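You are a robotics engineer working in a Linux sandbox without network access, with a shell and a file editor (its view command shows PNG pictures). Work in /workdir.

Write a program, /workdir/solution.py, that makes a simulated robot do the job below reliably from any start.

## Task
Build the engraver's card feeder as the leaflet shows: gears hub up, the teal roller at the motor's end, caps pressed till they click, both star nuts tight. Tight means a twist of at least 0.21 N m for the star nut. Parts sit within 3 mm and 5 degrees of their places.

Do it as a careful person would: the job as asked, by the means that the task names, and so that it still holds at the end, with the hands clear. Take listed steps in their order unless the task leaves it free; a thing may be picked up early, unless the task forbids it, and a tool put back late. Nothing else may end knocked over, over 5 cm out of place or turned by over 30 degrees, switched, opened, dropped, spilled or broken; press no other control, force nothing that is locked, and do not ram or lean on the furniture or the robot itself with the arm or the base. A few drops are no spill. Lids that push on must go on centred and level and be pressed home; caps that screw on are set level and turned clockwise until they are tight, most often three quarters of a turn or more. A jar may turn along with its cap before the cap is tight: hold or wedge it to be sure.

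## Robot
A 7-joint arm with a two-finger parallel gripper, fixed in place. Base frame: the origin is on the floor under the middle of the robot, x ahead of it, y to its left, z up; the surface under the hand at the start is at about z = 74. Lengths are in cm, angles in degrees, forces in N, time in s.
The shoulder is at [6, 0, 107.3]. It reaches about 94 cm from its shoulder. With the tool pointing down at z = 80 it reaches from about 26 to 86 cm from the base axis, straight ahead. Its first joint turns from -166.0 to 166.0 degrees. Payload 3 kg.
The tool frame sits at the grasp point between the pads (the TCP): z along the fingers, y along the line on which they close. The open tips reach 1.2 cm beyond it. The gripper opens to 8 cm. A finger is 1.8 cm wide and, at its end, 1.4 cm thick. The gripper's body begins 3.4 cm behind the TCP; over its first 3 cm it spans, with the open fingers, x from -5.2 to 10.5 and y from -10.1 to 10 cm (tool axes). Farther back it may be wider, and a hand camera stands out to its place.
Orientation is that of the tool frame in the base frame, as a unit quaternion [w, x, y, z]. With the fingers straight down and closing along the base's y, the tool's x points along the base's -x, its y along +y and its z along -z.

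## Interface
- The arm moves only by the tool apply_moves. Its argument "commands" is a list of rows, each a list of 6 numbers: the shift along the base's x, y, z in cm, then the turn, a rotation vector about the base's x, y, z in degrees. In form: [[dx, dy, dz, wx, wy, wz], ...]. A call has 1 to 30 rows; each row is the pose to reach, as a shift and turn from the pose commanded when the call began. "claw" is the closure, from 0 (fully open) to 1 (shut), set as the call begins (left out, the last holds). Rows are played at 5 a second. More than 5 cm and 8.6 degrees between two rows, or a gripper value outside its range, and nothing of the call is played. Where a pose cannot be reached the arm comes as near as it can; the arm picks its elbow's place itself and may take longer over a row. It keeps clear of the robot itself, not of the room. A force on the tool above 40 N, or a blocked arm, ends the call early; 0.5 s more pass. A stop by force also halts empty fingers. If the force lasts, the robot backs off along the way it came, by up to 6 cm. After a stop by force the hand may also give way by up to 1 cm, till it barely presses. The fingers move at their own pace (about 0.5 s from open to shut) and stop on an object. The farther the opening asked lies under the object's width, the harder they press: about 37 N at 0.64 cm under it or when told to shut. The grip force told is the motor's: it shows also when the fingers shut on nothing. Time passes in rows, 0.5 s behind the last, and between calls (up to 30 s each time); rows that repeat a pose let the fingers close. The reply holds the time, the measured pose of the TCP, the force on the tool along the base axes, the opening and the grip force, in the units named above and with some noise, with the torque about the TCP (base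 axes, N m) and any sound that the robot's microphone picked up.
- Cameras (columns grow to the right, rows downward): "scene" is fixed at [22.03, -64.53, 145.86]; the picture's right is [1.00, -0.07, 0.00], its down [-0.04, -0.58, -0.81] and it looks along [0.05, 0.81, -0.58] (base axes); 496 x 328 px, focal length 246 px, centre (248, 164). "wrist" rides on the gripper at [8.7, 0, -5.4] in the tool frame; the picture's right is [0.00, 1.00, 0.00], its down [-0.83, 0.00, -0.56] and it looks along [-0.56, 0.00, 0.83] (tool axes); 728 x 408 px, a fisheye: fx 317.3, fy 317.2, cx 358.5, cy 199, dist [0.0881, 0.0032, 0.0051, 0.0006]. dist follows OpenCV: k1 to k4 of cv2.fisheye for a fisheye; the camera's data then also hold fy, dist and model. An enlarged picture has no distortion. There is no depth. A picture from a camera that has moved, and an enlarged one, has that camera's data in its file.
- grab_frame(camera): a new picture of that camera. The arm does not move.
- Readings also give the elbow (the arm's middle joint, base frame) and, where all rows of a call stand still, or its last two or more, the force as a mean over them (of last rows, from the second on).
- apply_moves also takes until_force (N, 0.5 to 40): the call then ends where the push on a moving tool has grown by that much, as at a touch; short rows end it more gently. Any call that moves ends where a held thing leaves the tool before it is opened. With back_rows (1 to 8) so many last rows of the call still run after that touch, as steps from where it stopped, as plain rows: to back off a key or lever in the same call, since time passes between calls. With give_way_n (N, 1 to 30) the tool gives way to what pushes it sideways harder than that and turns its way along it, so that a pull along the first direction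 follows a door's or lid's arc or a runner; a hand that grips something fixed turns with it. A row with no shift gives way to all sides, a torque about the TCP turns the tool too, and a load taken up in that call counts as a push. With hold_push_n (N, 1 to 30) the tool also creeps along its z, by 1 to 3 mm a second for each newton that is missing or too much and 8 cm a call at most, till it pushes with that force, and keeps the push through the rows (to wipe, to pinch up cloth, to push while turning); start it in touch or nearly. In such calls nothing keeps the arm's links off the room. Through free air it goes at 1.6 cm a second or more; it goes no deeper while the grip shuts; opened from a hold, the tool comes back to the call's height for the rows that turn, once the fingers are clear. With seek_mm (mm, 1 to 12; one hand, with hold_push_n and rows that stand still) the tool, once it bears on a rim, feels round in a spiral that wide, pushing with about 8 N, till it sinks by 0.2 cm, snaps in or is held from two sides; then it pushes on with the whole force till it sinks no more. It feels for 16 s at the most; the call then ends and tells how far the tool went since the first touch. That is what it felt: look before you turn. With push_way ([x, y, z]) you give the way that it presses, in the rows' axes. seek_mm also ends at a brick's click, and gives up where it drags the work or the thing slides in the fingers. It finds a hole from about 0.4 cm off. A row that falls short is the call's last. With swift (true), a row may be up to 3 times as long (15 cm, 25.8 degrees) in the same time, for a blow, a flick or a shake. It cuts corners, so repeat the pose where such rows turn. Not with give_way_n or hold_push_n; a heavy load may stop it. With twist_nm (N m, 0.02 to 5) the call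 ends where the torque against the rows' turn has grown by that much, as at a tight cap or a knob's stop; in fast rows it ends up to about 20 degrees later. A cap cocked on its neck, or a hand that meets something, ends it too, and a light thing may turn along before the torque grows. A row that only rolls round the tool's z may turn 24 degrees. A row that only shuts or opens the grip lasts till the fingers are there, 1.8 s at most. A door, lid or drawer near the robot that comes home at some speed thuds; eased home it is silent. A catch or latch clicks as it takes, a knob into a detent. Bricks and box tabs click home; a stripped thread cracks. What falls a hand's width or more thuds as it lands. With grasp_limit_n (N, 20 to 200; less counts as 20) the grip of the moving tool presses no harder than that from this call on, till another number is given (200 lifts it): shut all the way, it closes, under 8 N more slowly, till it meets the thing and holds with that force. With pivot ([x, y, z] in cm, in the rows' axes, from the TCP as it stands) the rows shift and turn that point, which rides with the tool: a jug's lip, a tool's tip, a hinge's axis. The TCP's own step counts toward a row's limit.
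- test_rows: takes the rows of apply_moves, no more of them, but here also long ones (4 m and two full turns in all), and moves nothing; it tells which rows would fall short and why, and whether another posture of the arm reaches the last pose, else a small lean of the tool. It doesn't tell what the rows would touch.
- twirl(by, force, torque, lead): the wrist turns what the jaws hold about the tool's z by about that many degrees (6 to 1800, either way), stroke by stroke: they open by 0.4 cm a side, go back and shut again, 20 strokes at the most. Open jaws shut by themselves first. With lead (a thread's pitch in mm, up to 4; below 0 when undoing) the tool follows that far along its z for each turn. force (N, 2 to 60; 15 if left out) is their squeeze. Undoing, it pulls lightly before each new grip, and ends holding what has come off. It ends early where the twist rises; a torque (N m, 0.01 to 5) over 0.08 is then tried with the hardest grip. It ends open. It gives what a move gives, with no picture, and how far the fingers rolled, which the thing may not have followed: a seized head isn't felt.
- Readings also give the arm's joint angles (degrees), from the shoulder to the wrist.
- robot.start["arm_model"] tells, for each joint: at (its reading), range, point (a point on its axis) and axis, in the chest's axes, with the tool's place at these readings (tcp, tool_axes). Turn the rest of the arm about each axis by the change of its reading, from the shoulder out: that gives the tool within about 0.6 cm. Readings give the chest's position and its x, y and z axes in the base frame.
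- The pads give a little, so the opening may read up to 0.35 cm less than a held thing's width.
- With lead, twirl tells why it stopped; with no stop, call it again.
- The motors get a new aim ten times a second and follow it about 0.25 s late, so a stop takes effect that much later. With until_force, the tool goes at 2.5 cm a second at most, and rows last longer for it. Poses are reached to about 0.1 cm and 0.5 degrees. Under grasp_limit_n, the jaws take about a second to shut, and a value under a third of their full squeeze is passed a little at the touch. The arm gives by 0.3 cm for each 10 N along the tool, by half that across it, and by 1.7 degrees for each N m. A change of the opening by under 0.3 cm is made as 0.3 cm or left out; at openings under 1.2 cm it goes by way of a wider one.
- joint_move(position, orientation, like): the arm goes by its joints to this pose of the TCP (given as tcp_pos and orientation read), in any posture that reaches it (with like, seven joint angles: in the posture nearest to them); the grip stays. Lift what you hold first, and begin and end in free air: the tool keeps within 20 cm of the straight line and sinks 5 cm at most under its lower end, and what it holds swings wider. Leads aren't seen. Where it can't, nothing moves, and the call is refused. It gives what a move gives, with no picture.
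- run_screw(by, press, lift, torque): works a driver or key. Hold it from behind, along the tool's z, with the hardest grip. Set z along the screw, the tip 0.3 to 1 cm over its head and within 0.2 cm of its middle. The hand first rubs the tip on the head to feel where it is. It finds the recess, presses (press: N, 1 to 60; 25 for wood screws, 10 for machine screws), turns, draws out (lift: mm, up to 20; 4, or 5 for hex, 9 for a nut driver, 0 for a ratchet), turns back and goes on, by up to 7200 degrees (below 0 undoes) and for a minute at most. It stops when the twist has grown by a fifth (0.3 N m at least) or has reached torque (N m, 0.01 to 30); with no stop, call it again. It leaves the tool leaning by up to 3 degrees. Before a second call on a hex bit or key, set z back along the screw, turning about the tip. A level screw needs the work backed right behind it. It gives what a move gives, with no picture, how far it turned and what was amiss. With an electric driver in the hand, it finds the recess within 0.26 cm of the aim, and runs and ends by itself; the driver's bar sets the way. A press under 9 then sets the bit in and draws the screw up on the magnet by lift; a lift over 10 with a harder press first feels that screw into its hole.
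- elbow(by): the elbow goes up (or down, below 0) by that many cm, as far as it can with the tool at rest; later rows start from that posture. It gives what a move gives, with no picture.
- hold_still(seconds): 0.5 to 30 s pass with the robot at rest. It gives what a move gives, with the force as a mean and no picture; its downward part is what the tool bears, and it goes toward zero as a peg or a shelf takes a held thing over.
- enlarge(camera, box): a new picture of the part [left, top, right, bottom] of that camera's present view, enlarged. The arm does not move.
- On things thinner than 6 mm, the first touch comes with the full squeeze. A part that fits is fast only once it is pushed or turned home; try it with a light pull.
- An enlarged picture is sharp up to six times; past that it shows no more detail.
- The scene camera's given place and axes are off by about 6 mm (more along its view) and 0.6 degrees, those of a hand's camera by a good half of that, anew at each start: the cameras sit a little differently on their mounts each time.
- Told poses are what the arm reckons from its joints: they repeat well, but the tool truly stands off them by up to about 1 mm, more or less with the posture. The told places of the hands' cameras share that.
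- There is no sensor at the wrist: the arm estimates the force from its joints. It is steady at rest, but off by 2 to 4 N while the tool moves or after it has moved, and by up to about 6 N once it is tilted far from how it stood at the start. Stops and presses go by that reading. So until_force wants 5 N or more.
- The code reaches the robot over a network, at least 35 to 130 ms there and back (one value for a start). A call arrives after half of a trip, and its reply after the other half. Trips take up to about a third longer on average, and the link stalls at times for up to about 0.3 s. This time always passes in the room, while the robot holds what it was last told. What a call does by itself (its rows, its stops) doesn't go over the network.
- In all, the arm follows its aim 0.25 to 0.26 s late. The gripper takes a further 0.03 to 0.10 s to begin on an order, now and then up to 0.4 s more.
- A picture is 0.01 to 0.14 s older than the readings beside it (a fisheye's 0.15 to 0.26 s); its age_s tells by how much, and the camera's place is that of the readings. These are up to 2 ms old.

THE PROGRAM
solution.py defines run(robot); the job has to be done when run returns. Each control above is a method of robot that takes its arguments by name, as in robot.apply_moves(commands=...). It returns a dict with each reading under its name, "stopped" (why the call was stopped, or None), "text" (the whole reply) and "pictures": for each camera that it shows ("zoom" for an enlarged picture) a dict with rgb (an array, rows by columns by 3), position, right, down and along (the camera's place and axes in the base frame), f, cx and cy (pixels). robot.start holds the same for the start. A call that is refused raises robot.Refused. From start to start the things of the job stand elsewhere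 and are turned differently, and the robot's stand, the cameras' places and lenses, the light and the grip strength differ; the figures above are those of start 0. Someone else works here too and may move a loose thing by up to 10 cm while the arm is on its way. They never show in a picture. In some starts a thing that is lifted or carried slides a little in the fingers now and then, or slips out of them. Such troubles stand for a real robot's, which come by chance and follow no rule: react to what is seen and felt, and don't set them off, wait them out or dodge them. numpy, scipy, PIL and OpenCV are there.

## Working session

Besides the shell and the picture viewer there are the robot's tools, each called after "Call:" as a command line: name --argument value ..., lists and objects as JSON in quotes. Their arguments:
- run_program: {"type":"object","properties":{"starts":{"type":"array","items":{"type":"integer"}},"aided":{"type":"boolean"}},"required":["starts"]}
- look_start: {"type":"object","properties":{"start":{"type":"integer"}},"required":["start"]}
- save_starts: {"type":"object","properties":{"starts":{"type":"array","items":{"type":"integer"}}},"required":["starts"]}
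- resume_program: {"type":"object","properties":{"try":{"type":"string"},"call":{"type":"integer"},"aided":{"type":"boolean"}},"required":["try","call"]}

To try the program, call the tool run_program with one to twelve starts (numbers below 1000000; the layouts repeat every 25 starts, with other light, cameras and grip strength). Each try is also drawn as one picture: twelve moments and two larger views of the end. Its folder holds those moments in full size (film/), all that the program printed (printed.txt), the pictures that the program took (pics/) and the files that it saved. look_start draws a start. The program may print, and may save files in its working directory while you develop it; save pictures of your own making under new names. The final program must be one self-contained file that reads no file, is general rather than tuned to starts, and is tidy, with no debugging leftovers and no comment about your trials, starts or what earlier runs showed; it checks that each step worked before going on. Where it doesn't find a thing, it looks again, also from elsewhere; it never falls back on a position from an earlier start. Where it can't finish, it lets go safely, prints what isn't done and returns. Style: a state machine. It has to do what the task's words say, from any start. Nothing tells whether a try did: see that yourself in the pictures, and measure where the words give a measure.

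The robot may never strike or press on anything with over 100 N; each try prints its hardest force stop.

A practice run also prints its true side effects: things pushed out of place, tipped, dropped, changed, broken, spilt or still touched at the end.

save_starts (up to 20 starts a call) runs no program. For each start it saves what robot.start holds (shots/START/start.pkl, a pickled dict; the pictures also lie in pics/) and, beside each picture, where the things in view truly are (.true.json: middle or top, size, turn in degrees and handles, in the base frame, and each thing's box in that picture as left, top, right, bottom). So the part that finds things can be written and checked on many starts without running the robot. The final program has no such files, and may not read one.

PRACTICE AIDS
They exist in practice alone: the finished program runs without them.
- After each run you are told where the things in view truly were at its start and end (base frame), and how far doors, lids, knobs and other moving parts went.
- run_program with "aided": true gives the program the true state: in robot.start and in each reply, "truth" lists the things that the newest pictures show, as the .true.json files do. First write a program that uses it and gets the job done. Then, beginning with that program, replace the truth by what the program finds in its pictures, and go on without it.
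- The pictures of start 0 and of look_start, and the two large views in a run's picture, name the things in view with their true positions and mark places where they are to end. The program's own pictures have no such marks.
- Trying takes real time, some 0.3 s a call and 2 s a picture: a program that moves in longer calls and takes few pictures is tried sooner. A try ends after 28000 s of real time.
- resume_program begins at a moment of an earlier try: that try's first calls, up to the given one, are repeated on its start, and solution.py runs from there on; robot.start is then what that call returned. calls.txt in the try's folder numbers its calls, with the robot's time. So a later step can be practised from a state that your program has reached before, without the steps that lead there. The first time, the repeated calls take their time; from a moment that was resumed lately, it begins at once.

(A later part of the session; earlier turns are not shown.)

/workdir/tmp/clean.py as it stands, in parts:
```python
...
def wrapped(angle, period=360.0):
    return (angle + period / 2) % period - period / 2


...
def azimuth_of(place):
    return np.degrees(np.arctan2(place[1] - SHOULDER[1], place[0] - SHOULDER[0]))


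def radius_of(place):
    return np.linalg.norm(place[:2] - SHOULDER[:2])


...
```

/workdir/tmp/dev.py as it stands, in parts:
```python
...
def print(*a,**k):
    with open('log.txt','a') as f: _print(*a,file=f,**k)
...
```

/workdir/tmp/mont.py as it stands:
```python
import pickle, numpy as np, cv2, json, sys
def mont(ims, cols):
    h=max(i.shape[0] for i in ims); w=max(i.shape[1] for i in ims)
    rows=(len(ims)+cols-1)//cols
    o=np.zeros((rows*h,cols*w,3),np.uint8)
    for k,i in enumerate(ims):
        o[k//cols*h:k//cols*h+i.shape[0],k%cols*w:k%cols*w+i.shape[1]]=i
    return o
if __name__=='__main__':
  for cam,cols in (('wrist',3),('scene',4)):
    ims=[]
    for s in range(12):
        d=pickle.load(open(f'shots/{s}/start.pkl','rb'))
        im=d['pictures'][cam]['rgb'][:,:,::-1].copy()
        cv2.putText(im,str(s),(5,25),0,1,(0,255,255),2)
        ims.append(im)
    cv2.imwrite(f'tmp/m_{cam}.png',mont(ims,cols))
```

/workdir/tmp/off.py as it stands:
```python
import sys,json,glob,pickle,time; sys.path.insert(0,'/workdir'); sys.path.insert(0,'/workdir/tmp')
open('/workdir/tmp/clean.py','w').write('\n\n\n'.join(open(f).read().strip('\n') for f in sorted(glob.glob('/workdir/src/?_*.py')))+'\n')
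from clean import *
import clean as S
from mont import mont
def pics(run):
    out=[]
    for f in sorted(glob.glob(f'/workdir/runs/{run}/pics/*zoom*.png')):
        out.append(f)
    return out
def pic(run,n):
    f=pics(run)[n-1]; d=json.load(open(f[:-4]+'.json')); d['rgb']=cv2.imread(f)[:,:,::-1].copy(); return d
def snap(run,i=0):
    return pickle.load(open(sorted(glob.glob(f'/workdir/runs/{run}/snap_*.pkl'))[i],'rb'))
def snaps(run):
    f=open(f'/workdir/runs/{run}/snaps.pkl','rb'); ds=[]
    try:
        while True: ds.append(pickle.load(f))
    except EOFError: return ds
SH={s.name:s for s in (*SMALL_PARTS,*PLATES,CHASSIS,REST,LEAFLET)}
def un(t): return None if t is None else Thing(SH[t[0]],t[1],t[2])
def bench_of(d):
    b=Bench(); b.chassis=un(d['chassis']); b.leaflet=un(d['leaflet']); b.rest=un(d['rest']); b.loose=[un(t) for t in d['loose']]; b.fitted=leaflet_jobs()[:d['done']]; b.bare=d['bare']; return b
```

```bash
cd /workdir && cat > tmp/far.py <<'E'
from off import *
def truth(s):
    out=[]
    for f in glob.glob(f'/workdir/shots/{s}/pics/*.true.json'):
        for t in json.load(open(f))['things']:
            if not any(o['name']==t['name'] and np.allclose(o['centre'],t['centre'],atol=.3) for o in out): out.append(t)
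    return out
if __name__=='__main__':
  for s in range(25):
    T=truth(s); o=f'{s:2d} n{len(T)}'
    for nm in ('feeder chassis','feeder deck','bearing bar'):
        for t in T:
            if t['name']==nm:
                c=np.array(t['centre']); o+=f" | {nm[-4:]} r{radius_of(c):.0f} az{azimuth_of(c):.0f} rel{wrapped(t['yaw']-azimuth_of(c),180):.0f}"
    sm=[(round(radius_of(np.array(t['centre']))),t['name']) for t in T if t['name'] not in('feeder chassis','feeder deck','bearing bar')]
    print(o,'|',sorted(sm)[-2:],sorted(sm)[0])
  print(set(t['name'] for s in range(25) for t in truth(s)))
E
cd tmp && python3 far.py
```

```text
 0 n16 | ssis r50 az43 rel-1 | deck r69 az69 rel46 |  bar r75 az64 rel51 | [(64, 'spacer sleeve'), (65, 'drive gear')] (46, 'drive gear')
 1 n16 | ssis r58 az44 rel-19 | deck r69 az67 rel72 |  bar r77 az65 rel74 | [(68, 'spacer sleeve'), (72, 'spacer sleeve')] (44, 'drive gear')
 2 n16 | ssis r51 az31 rel-15 | deck r64 az53 rel74 |  bar r72 az52 rel75 | [(72, 'drive roller'), (73, 'pinch roller')] (43, 'idler gear')
 3 n16 | ssis r58 az43 rel-55 | deck r71 az67 rel72 |  bar r78 az66 rel73 | [(66, 'spacer sleeve'), (67, 'cleaning roller')] (40, 'drive roller')
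 4 n16 | ssis r58 az48 rel-17 | deck r73 az65 rel60 |  bar r80 az62 rel63 | [(72, 'spacer sleeve'), (84, 'drive gear')] (44, 'drive roller')
 5 n16 | ssis r53 az40 rel-4 | deck r70 az68 rel70 |  bar r77 az66 rel72 | [(73, 'drive roller'), (80, 'shaft cap')] (44, 'drive gear')
 6 n16 | ssis r46 az48 rel-49 | deck r67 az73 rel66 |  bar r74 az70 rel69 | [(70, 'pinch roller'), (73, 'drive gear')] (45, 'idler gear')
 7 n16 | ssis r55 az29 rel21 | deck r62 az55 rel66 |  bar r69 az53 rel68 | [(57, 'pinch roller'), (60, 'drive gear')] (35, 'spacer sleeve')
 8 n16 | ssis r67 az53 rel-5 | deck r77 az73 rel66 |  bar r84 az71 rel68 | [(77, 'drive gear'), (77, 'pinch roller')] (50, 'spacer sleeve')
 9 n16 | ssis r56 az4 rel-2 | deck r66 az40 rel53 |  bar r72 az37 rel56 | [(55, 'drive gear'), (60, 'cleaning roller')] (34, 'drive roller')
10 n16 | ssis r56 az48 rel44 | deck r70 az70 rel68 |  bar r77 az67 rel71 | [(77, 'spacer sleeve'), (84, 'pinch roller')] (48, 'idler gear')
11 n16 | ssis r48 az39 rel8 | deck r66 az59 rel57 |  bar r73 az56 rel60 | [(65, 'drive gear'), (65, 'spacer sleeve')] (42, 'idler gear')
12 n16 | ssis r60 az-14 rel75 | deck r66 az9 rel64 |  bar r73 az6 rel67 | [(68, 'spacer sleeve'), (71, 'pinch roller')] (41, 'drive gear')
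13 n16 | ssis r51 az38 rel-5 | deck r62 az61 rel76 |  bar r69 az60 rel77 | [(67, 'shaft cap'), (71, 'spacer sleeve')] (40, 'drive roller')
14 n16 | ssis r49 az62 rel-49 | deck r71 az91 rel51 |  bar r78 az87 rel55 | [(65, 'spacer sleeve'), (71, 'spacer sleeve')] (40, 'drive roller')
15 n16 | ssis r59 az41 rel-11 | deck r71 az65 rel64 |  bar r78 az62 rel67 | [(65, 'drive roller'), (67, 'idler gear')] (40, 'drive roller')
16 n16 | ssis r58 az45 rel29 | deck r75 az64 rel58 |  bar r82 az61 rel61 | [(70, 'pinch roller'), (75, 'spacer sleeve')] (45, 'drive roller')
17 n16 | ssis r51 az29 rel-81 | deck r64 az57 rel67 |  bar r71 az55 rel69 | [(71, 'pinch roller'), (78, 'spacer sleeve')] (36, 'drive gear')
18 n16 | ssis r55 az63 rel1 | deck r69 az87 rel61 |  bar r76 az84 rel64 | [(68, 'cleaning roller'), (69, 'spacer sleeve')] (38, 'drive roller')
19 n16 | ssis r53 az68 rel-66 | deck r76 az86 rel59 |  bar r83 az83 rel62 | [(71, 'drive gear'), (75, 'spacer sleeve')] (46, 'drive roller')
20 n16 | ssis r64 az56 rel14 | deck r75 az75 rel66 |  bar r82 az73 rel68 | [(66, 'drive gear'), (81, 'spacer sleeve')] (47, 'drive roller')
21 n16 | ssis r46 az47 rel-59 | deck r67 az77 rel74 |  bar r75 az75 rel76 | [(66, 'spacer sleeve'), (79, 'spacer sleeve')] (43, 'idler gear')
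22 n16 | ssis r61 az61 rel43 | deck r82 az76 rel49 |  bar r88 az72 rel53 | [(71, 'pinch roller'), (74, 'drive gear')] (43, 'spacer sleeve')
23 n16 | ssis r66 az47 rel86 | deck r70 az69 rel63 |  bar r77 az66 rel66 | [(64, 'drive roller'), (77, 'spacer sleeve')] (45, 'idler gear')
24 n16 | ssis r64 az43 rel-40 | deck r73 az67 rel62 |  bar r80 az64 rel65 | [(69, 'idler gear'), (81, 'spacer sleeve')] (43, 'drive roller')
{'drive gear', 'pinch roller', 'bearing bar', 'shaft cap', 'drive roller', 'idler gear', 'feeder chassis', 'spacer sleeve', 'cleaning roller', 'feeder deck'}
```

```bash
cd /workdir && grep -h '^##' runs/022_start*/log.txt; for r in 0 8 22; do grep -n "CHOOSE spacer" runs/022_start$r/log.txt; done
```

```text
## 3 drive gear c102: CHO LOC GRA CAR SEARCH@78 CHO LOC GRA CAR ALI THR REL CHE
## 17 cap c425: CHO LOC GRA CAR ALI THR CAR ALI THR CAR ALI THR REL CHE PRE CHE
## 20 star nut c547: CHO LOC GRA LOC SEARCH@499 CHO LOC GRA CAR ALI THR SCR CHE TIG CHE TIG CHE
## END done 20 calls 548 real 2269 grip 37.7 CHO
## 2 drive gear c79: CHO LOC GRA CAR ALI CAR ALI CAR ALI THR REL CHE
## 11 spacer sleeve c275: CHO LOC GRA CAR ALI THR REL CHE PRE CHE PRE CHE
## 13 red roller c320: CHO LOC GRA CAR ALI CAR ALI THR REL CHE
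## 15 cap c372: CHO LOC GRA CAR ALI CAR ALI THR REL CHE PRE CHE
## 17 cap c434: CHO LOC GRA LOC GRA CAR ALI THR REL CHE PRE CHE
## END done 17 calls 651 real 1308 grip 23.7 CHO SEARCH@434 CHO SEARCH@453 CHO SEARCH@471 CHO SEARCH@489 CHO SEARCH@507 CHO SEARCH@525 CHO SEARCH@543 CHO SEARCH@561 CHO SEARCH@579 CHO SEARCH@597 CHO SEARCH@615 CHO SEARCH@633 CHO
## 1 drive gear c64: CHO LOC GRA CAR ALI CAR ALI CAR ALI THR REL CHE
## 4 idler gear c135: CHO LOC GRA CAR SEARCH@111 CHO LOC GRA CAR ALI THR REL CHE
## 10 spacer sleeve c271: CHO LOC GRA CAR ALI THR REL CHE PRE CHE PRE CHE
## END done 17 calls 652 real 1378 grip 26.8 CHO SEARCH@435 CHO SEARCH@454 CHO SEARCH@472 CHO SEARCH@490 CHO SEARCH@508 CHO SEARCH@526 CHO SEARCH@544 CHO SEARCH@562 CHO SEARCH@580 CHO SEARCH@598 CHO SEARCH@616 CHO SEARCH@634 CHO
269:CHOOSE spacer sleeve at the motor's end c222
294:CHOOSE spacer sleeve at the far end c242
286:CHOOSE spacer sleeve at the motor's end c235
330:CHOOSE spacer sleeve at the far end c271
264:CHOOSE spacer sleeve at the motor's end c219
289:CHOOSE spacer sleeve at the far end c239
```

```bash
cd /workdir && sed -n 298,330p runs/022_start22/log.txt | cut -c1-220; echo; sed -n 300,333p runs/022_start8/log.txt | cut -c1-220
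```

```text
CARRY  c246
  c247 t368 apply 15 {} -> [37.43, 44.76, 86.06] F[0.0, -1.1, -0.1] w1.44 g22.6 q3 -9 q7 -43  
ALIGN  c247
   v56 fit chassis 0.96 [35.90 53.67 74.02] yaw -76.0 lean 0.0 moved [-0.018  0.054  0.024][-0.02 -0.02 -0.13]
   v57 held spacer sleeve 1.00 [37.36 44.73 83.91] yaw 94.1 lean 0.2 local [-0.005  0.019  2.192] exp [0.005 0.    2.232]
THREAD  c250
  c251 t371 apply 1 {} -> [37.38, 44.74, 86.11] F[-0.3, -0.5, -0.4] w1.44 g23.4 q3 -9 q7 -43  
  c252 t372 apply 1 {'until_force': 12} -> [37.47, 44.79, 84.68] F[1.0, -0.3, 2.0] w1.44 g23.0 q3 -8 q7 -43  
  c253 t374 apply 6 {'until_force': 8} -> [37.44, 44.8, 83.78] F[1.6, 0.3, 2.6] w1.44 g22.8 q3 -8 q7 -43  
  c254 t375 apply 11 {'until_force': 8} -> [37.42, 44.81, 82.63] F[1.1, 0.6, 2.5] w1.44 g23.4 q3 -10 q7 -44 stopped in row 5: the force on the tool changed by as much as was aske 
RELEASE  c254
  c255 t376 apply 1 {'claw': 0.72} -> [37.42, 44.81, 82.63] F[1.0, 1.2, 2.1] w2.23 g0.1 q3 -10 q7 -44  
  c256 t377 apply 1 {} -> [37.4, 44.75, 84.93] F[0.5, 0.0, 0.4] w2.23 g0.0 q3 -10 q7 -43  
CHECK  c256
  c257 t378 apply 1 {'claw': 0.0} -> [37.4, 44.77, 84.95] F[0.7, -0.1, 0.6] w7.99 g0.0 q3 -10 q7 -43  
   v58 pin spacer sleeve 1.00 [37.42 44.81 80.41] yaw -76.0 lean 0.3 moved [-0.031  0.006  2.918][ 0.13 -0.29 -0.  ]
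PRESS  c259
  c260 t381 apply 1 {'claw': 0.86} -> [37.4, 44.77, 84.95] F[0.7, -0.2, 0.7] w1.12 g0.1 q3 -10 q7 -43  
  c261 t382 apply 1 {} -> [37.43, 44.78, 85.51] F[1.0, -0.6, 0.5] w1.12 g0.0 q3 -10 q7 -43  
  c262 t383 apply 3 {'until_force': 8} -> [37.46, 44.88, 84.34] F[2.1, 0.1, 2.3] w1.12 g0.1 q3 -9 q7 -44  
  c263 t385 apply 18 {'until_force': 10} -> [37.49, 44.88, 84.08] F[1.4, -0.9, 1.7] w1.12 g0.0 q3 -9 q7 -44 stopped in row 4: the force on the tool changed by as much as was aske 
  c264 t386 apply 1 {} -> [37.47, 44.9, 84.94] F[1.4, 0.0, -1.3] w1.12 g0.1 q3 -9 q7 -44  
CHECK  c264
  c265 t387 apply 1 {'claw': 0.0} -> [37.47, 44.89, 84.92] F[1.3, 0.0, -1.3] w7.96 g0.0 q3 -9 q7 -44  
   v59 pin spacer sleeve 1.00 [37.41 44.79 80.43] yaw -76.0 lean 0.6 moved [-0.02  -0.006  2.943][ 0.03 -0.55 -0.  ]
PRESS  c267
  c268 t390 apply 1 {'claw': 0.86} -> [37.47, 44.89, 84.92] F[1.4, 0.0, -1.3] w1.08 g0.1 q3 -9 q7 -44  
  c269 t390 apply 1 {} -> [37.36, 44.79, 85.53] F[1.3, 1.1, 0.3] w1.08 g0.1 q3 -10 q7 -43  
  c270 t392 apply 2 {'until_force': 8} -> [37.37, 44.81, 84.33] F[0.4, 1.5, 1.5] w1.08 g0.1 q3 -9 q7 -43  
  c271 t393 apply 18 {'until_force': 10} -> [37.39, 44.83, 84.05] F[-0.4, 2.3, -0.2] w1.08 g0.1 q3 -9 q7 -43 stopped in row 5: the force on the tool changed by as much as was aske 
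  c272 t394 apply 1 {} -> [37.38, 44.83, 84.94] F[0.1, 1.6, -0.9] w1.08 g0.0 q3 -9 q7 -43  
CHECK  c272
  c273 t395 apply 1 {'claw': 0.0} -> [37.38, 44.82, 84.93] F[0.1, 1.8, -0.9] w7.96 g0.1 q3 -9 q7 -43  

THREAD  c246
  c247 t405 apply 1 {} -> [52.16, 60.5, 86.13] F[-0.1, 2.0, -0.3] w1.49 g26.0 q3 18 q7 -13  
  c248 t406 apply 1 {'until_force': 12} -> [52.16, 60.52, 84.72] F[-0.3, 1.3, -0.1] w1.49 g26.3 q3 17 q7 -13  
  c249 t408 apply 6 {'until_force': 8} -> [52.21, 60.43, 83.84] F[-0.7, 2.4, -1.2] w1.49 g26.0 q3 17 q7 -13  
  c250 t409 apply 11 {'until_force': 8} -> [52.25, 60.48, 82.55] F[-2.7, 1.1, -2.2] w1.45 g26.5 q3 17 q7 -12 stopped in row 6: the force on the tool changed by as much as was aske 
RELEASE  c250
  c251 t410 apply 1 {'claw': 0.72} -> [52.25, 60.47, 82.54] F[-2.6, 0.4, -2.3] w2.24 g0.1 q3 17 q7 -12  
  c252 t411 apply 1 {} -> [52.19, 60.42, 84.91] F[-0.4, -0.2, -2.6] w2.24 g0.2 q3 17 q7 -12  
CHECK  c252
  c253 t412 apply 1 {'claw': 0.0} -> [52.19, 60.45, 84.96] F[-3.9, 0.7, -0.9] w7.99 g0.1 q3 17 q7 -13  
   v56 pin spacer sleeve 0.93 [52.18 60.41 80.40] yaw -132.1 lean 0.5 moved [0.054 0.082 2.881][-0.32  0.27 -0.  ]
PRESS  c255
  c256 t415 apply 1 {'claw': 0.86} -> [52.19, 60.45, 84.96] F[-3.8, 0.7, -0.9] w1.06 g0.1 q3 17 q7 -13  
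  c257 t416 apply 1 {} -> [52.22, 60.47, 85.52] F[-0.3, 1.2, -1.6] w1.06 g0.2 q3 18 q7 -13  
  c258 t417 apply 3 {'until_force': 8} -> [52.17, 60.37, 84.29] F[-1.8, 0.0, -1.2] w1.06 g0.1 q3 17 q7 -13  
  c259 t419 apply 17 {'until_force': 10} -> [52.21, 60.43, 84.08] F[-0.9, 0.2, 1.3] w1.06 g0.0 q3 17 q7 -13 stopped in row 6: the force on the tool changed by as much as was aske 
  c260 t419 apply 1 {} -> [52.17, 60.37, 84.9] F[-1.8, -0.7, -1.6] w1.06 g0.0 q3 17 q7 -13  
CHECK  c260
  c261 t421 apply 1 {'claw': 0.0} -> [52.18, 60.37, 84.91] F[0.1, 0.9, -2.9] w7.99 g0.0 q3 18 q7 -13  
   v57 pin spacer sleeve 0.86 [52.22 60.43 80.42] yaw -132.1 lean 1.4 moved [0.007 0.097 2.895][-1.29  0.31 -0.  ]
PRESS  c263
  c264 t424 apply 1 {'claw': 0.86} -> [52.18, 60.37, 84.91] F[0.0, 1.0, -3.0] w1.06 g0.0 q3 18 q7 -13  
  c265 t424 apply 1 {} -> [52.22, 60.39, 85.47] F[-1.2, 1.8, -3.5] w1.06 g0.2 q3 18 q7 -13  
  c266 t425 apply 2 {'until_force': 8} -> [52.3, 60.32, 84.31] F[-0.6, 1.3, -1.0] w1.06 g0.1 q3 17 q7 -13  
  c267 t427 apply 17 {'until_force': 10} -> [52.28, 60.43, 83.99] F[-0.6, 0.9, -2.0] w1.06 g0.1 q3 17 q7 -13 stopped in row 6: the force on the tool changed by as much as was aske 
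  c268 t428 apply 1 {} -> [52.3, 60.4, 84.96] F[-1.7, 0.9, -2.7] w1.06 g0.1 q3 17 q7 -13  
CHECK  c268
  c269 t429 apply 1 {'claw': 0.0} -> [52.3, 60.4, 84.95] F[-1.8, 0.9, -2.4] w7.99 g0.1 q3 17 q7 -13  
   v58 pin spacer sleeve 0.92 [52.17 60.42 77.48] yaw -132.1 lean 0.1 moved [ 0.052  0.073 -0.043][ 0.06 -0.08  0.  ]
## 10 spacer sleeve c271: CHO LOC GRA CAR ALI THR REL CHE PRE CHE PRE CHE
CHOOSE spacer sleeve at the far end c271
LOCATE  c271
  c272 t433 apply 7 {'claw': 0.0} -> [32.13, 42.15, 84.24] F[-0.9, 0.4, 0.4] w7.99 g0.1 q3 27 q7 -20  
   v59 small spacer  0.93
```

```bash
cd /workdir && awk '/CHOOSE star nut at the motor/,0' runs/022_start0/log.txt | cut -c1-250 | head -75
```

```text
CHOOSE star nut at the motor's end c445
LOCATE  c445
  c446 t642 apply 7 {'claw': 0.0} -> [66.79, 21.07, 83.8] F[-0.6, -0.3, 1.0] w7.99 g0.2 q3 8 q7 -9  
   v92 small star nu 0.85
GRASP  c448
  c449 t646 apply 2 {'claw': 0.45} -> [66.8, 21.17, 78.82] F[0.2, -0.5, 0.6] w4.39 g0.1 q3 7 q7 -8  
  c450 t648 apply 4 {'until_force': 12} -> [66.8, 21.12, 75.8] F[-0.5, -0.7, 1.5] w4.39 g0.2 q3 6 q7 -8  
  c451 t649 apply 1 {'claw': 1.0} -> [66.8, 21.12, 75.81] F[-0.4, -0.8, 1.5] w2.81 g37.2 q3 6 q7 -8  
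  c452 t650 apply 2 {} -> [66.78, 21.12, 78.78] F[1.0, -0.9, -1.5] w2.81 g37.1 q3 7 q7 -8  
CARRY  c452
  c453 t654 apply 14 {} -> [48.55, 40.37, 85.72] F[2.2, -0.2, 1.3] w2.81 g37.1 q3 22 q7 -28  
ALIGN  c453
   v93 fit chassis 0.96 [42.37 33.87 74.00] yaw -137.5 lean 0.1 moved [ 0.012 -0.004  0.002][-0.04  0.06 -0.04]
   v94 held star nut 0.77 [48.55 40.38 83.89] yaw 82.3 lean 0.3 local [-1.000e-03  7.000e-03  1.795e+00] exp [-0.016  0.     1.758]
THREAD  c456
  c457 t657 apply 1 {} -> [48.57, 40.51, 85.71] F[1.5, -0.7, 0.9] w2.81 g36.8 q3 22 q7 -28  
  c458 t658 apply 1 {'until_force': 12} -> [48.54, 40.45, 84.24] F[1.8, -0.9, 1.2] w2.81 g37.1 q3 22 q7 -27  
  c459 t660 apply 6 {'until_force': 8} -> [48.59, 40.47, 83.4] F[1.4, 0.1, 0.9] w2.81 g36.7 q3 21 q7 -27  
  c460 t661 apply 6 {'until_force': 8} -> [48.57, 40.45, 83.26] F[1.3, 1.1, 0.5] w2.81 g37.2 q3 21 q7 -27 stopped in row 2: the force on the tool changed by as much as was aske 
SCREW  c460
  c461 t722 twirl 0 {'by': 1080, 'force': 20, 'torque': 0.2, 'lead': 1.25} -> [48.52, 40.46, 82.81] F[-0.3, -0.3, 0.0] w4.44 g0.1 q3 -21 q7 119  {'fingers rolled': 1070.0, 'strokes': 7}
  c462 t782 twirl 0 {'by': 1080, 'force': 20, 'torque': 0.2, 'lead': 1.25} -> [48.47, 40.41, 82.52] F[1.7, -1.3, 0.4] w4.44 g0.1 q3 -23 q7 119  {'fingers rolled': 900.0, 'strokes': 6}
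  c463 t816 twirl 0 {'by': np.float64(397.52), 'force': 20, 'torque': 0.2, 'lead': 1.25} -> [48.46, 40.46, 82.39] F[0.7, -0.9, 0.1] w4.47 g0.1 q3 10 q7 -16 the twist at the wrist rose to the torque asked for {'fingers rolled': 184.0, 'strokes': 4}
  c464 t816 apply 1 {} -> [48.41, 40.49, 84.87] F[1.1, -0.4, -0.2] w4.47 g0.0 q3 11 q7 -16  
  c465 t817 apply 1 {} -> [48.43, 40.51, 84.9] F[1.0, -1.1, 0.3] w4.47 g0.0 q3 11 q7 -16  
CHECK  c465
  c466 t818 apply 1 {'claw': 0.0} -> [48.43, 40.51, 84.89] F[1.0, -1.0, 0.3] w7.97 g0.1 q3 11 q7 -16  
   v95 pin star nut 0.89 [48.49 40.52 80.73] yaw -100.9 lean 0.1 moved [-0.008 -0.1    0.028][8.000e-02 1.000e-02 3.661e+01]
TIGHTEN  c468
  c469 t821 apply 1 {'claw': 0.8} -> [48.43, 40.51, 84.9] F[0.9, -1.0, 0.3] w1.56 g0.1 q3 11 q7 -16  
  c470 t822 apply 1 {} -> [48.51, 40.46, 84.98] F[1.4, -0.4, -0.1] w1.56 g0.0 q3 11 q7 -16  
  c471 t823 apply 3 {'until_force': 8} -> [48.52, 40.51, 83.72] F[1.4, -0.9, 1.3] w1.56 g0.0 q3 11 q7 -16  
  c472 t825 apply 8 {'until_force': 8} -> [48.52, 40.52, 83.47] F[0.5, -1.7, 1.9] w1.56 g0.2 q3 10 q7 -16 stopped in row 6: the force on the tool changed by as much as was aske 
  c473 t827 apply 8 {'hold_push_n': 30} -> [48.54, 40.51, 83.47] F[-7.9, -10.1, 29.8] w1.55 g0.1 q3 10 q7 -16  
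  c474 t832 apply 20 {'hold_push_n': 30} -> [48.6, 40.63, 83.48] F[-5.2, -6.4, 30.7] w1.55 g0.1 q3 3 q7 20  
  c475 t832 apply 1 {} -> [48.53, 40.41, 83.48] F[0.7, -1.5, 1.6] w1.58 g0.2 q3 3 q7 20  
CHECK  c475
  c476 t834 apply 1 {'claw': 0.0} -> [48.52, 40.5, 83.49] F[1.3, -1.3, 0.6] w7.97 g0.1 q3 3 q7 20  
   v96 pin star nut 0.89 [48.50 40.51 80.72] yaw -116.8 lean 0.2 moved [-0.016 -0.087  0.019][ 0.21  0.06 20.69]
TIGHTEN  c478
  c479 t836 apply 1 {'claw': 0.8} -> [48.53, 40.5, 83.5] F[0.8, -1.5, -0.3] w1.56 g0.1 q3 3 q7 20  
  c480 t838 apply 4 {} -> [48.4, 40.48, 84.59] F[0.4, -0.4, 0.3] w1.56 g0.0 q3 9 q7 -8  
  c481 t839 apply 2 {'until_force': 8} -> [48.55, 40.52, 83.53] F[-0.1, -0.3, 1.1] w1.56 g0.1 q3 8 q7 -7  
  c482 t840 apply 7 {'until_force': 8} -> [48.53, 40.52, 83.48] F[0.4, -0.1, 1.0] w1.56 g0.1 q3 8 q7 -7 stopped in row 5: the force on the tool changed by as much as was aske 
  c483 t842 apply 8 {'hold_push_n': 30} -> [48.54, 40.52, 83.46] F[-8.5, -8.9, 30.7] w1.56 g0.1 q3 9 q7 -7  
  c484 t847 apply 20 {'hold_push_n': 30} -> [48.83, 40.61, 83.48] F[0.1, -5.0, 30.9] w1.56 g0.1 q3 1 q7 28  
  c485 t848 apply 1 {} -> [48.56, 40.43, 83.47] F[3.6, -1.0, 2.4] w1.55 g0.1 q3 1 q7 29  
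CHECK  c485
  c486 t849 apply 1 {'claw': 0.0} -> [48.53, 40.49, 83.35] F[-0.5, 0.2, 1.3] w8.01 g0.0 q3 1 q7 29  
   v97 pin star nut 0.81 [48.51 40.50 80.74] yaw -119.8 lean 0.3 moved [-0.013 -0.071  0.034][ 0.28  0.07 17.77]
CHOOSE star nut at the far end c488
LOCATE  c488
  c489 t853 apply 10 {'claw': 0.0} -> [76.21, 11.46, 83.65] F[1.5, -0.7, 0.1] w8.01 g0.1 q3 2 q7 -29  
   v98 small star nu 0.94
GRASP  c491
  c492 t856 apply 2 {'claw': 0.45} -> [76.03, 11.47, 78.86] F[-0.5, -1.7, 0.9] w4.4 g0.1 q3 2 q7 -29  
  c493 t858 apply 4 {'until_force': 12} -> [76.07, 11.46, 75.81] F[0.7, -0.6, 1.6] w4.4 g0.0 q3 2 q7 -28  
  c494 t858 apply 1 {'claw': 1.0} -> [76.03, 11.47, 75.71] F[0.8, -0.5, 1.1] w0.0 g27.8 q3 2 q7 -28  
  c495 t860 apply 1 {'claw': 0.45} -> [76.03, 11.48, 75.71] F[0.8, -0.7, 1.1] w4.39 g0.1 q3 2 q7 -28  
  c496 t861 apply 2 {} -> [76.0, 11.47, 78.85] F[0.4, -0.2, -0.6] w4.39 g0.0 q3 2 q7 -28  
LOCATE  c496
  c497 t862 apply 2 {'claw': 0.0} -> [75.97, 11.47, 83.78] F[-0.3, -0.7, 0.1] w7.97 g0.0 q3 2 q7 -29  
   v99 small 
SEARCH  c499
  c500 t865 apply 1 {} -> [76.02, 11.51, 84.97] F[0.8, -2.1, -0.1] w7.97 g0.1 q3 2 q7 -29  
  c501 t866 apply 5 {'claw': 0.0} -> [69.84, 10.46, 98.29] F[0.9, -0.8, -1.3] w7.97 g0.1 q3 -3 q7 -1  
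   v100 small star nu 0.95
CHOOSE star nut at the far end c503
LOCATE  c503
  c504 t870 apply 5 {'claw': 0.0} -> [80.18, 19.53, 83.75] F[1.2, -0.1, -0.6] w7.97 g0.0 q3 3 q7 -24  
   v101 small star nu 0.94
GRASP  c506
  c507 t873 apply 2 {'claw': 0.45} -> [80.15, 19.53, 78.82] F[0.4, -0.1, 0.3] w4.39 g0.0 q3 3 q7 -23  
  c508 t874 apply 4 {'until_force': 12} -> [80.09, 19.54, 75.82] F[-0.1, -1.3, 1.0] w4.39 g0.1 q3 3 q7 -23  
  c509 t875 apply 1 {'claw': 1.0} -> [80.09, 19.54, 75.82] F[-0.1, -1.2, 1.0] w2.81 g37.0 q3 3 q7 -23  
```

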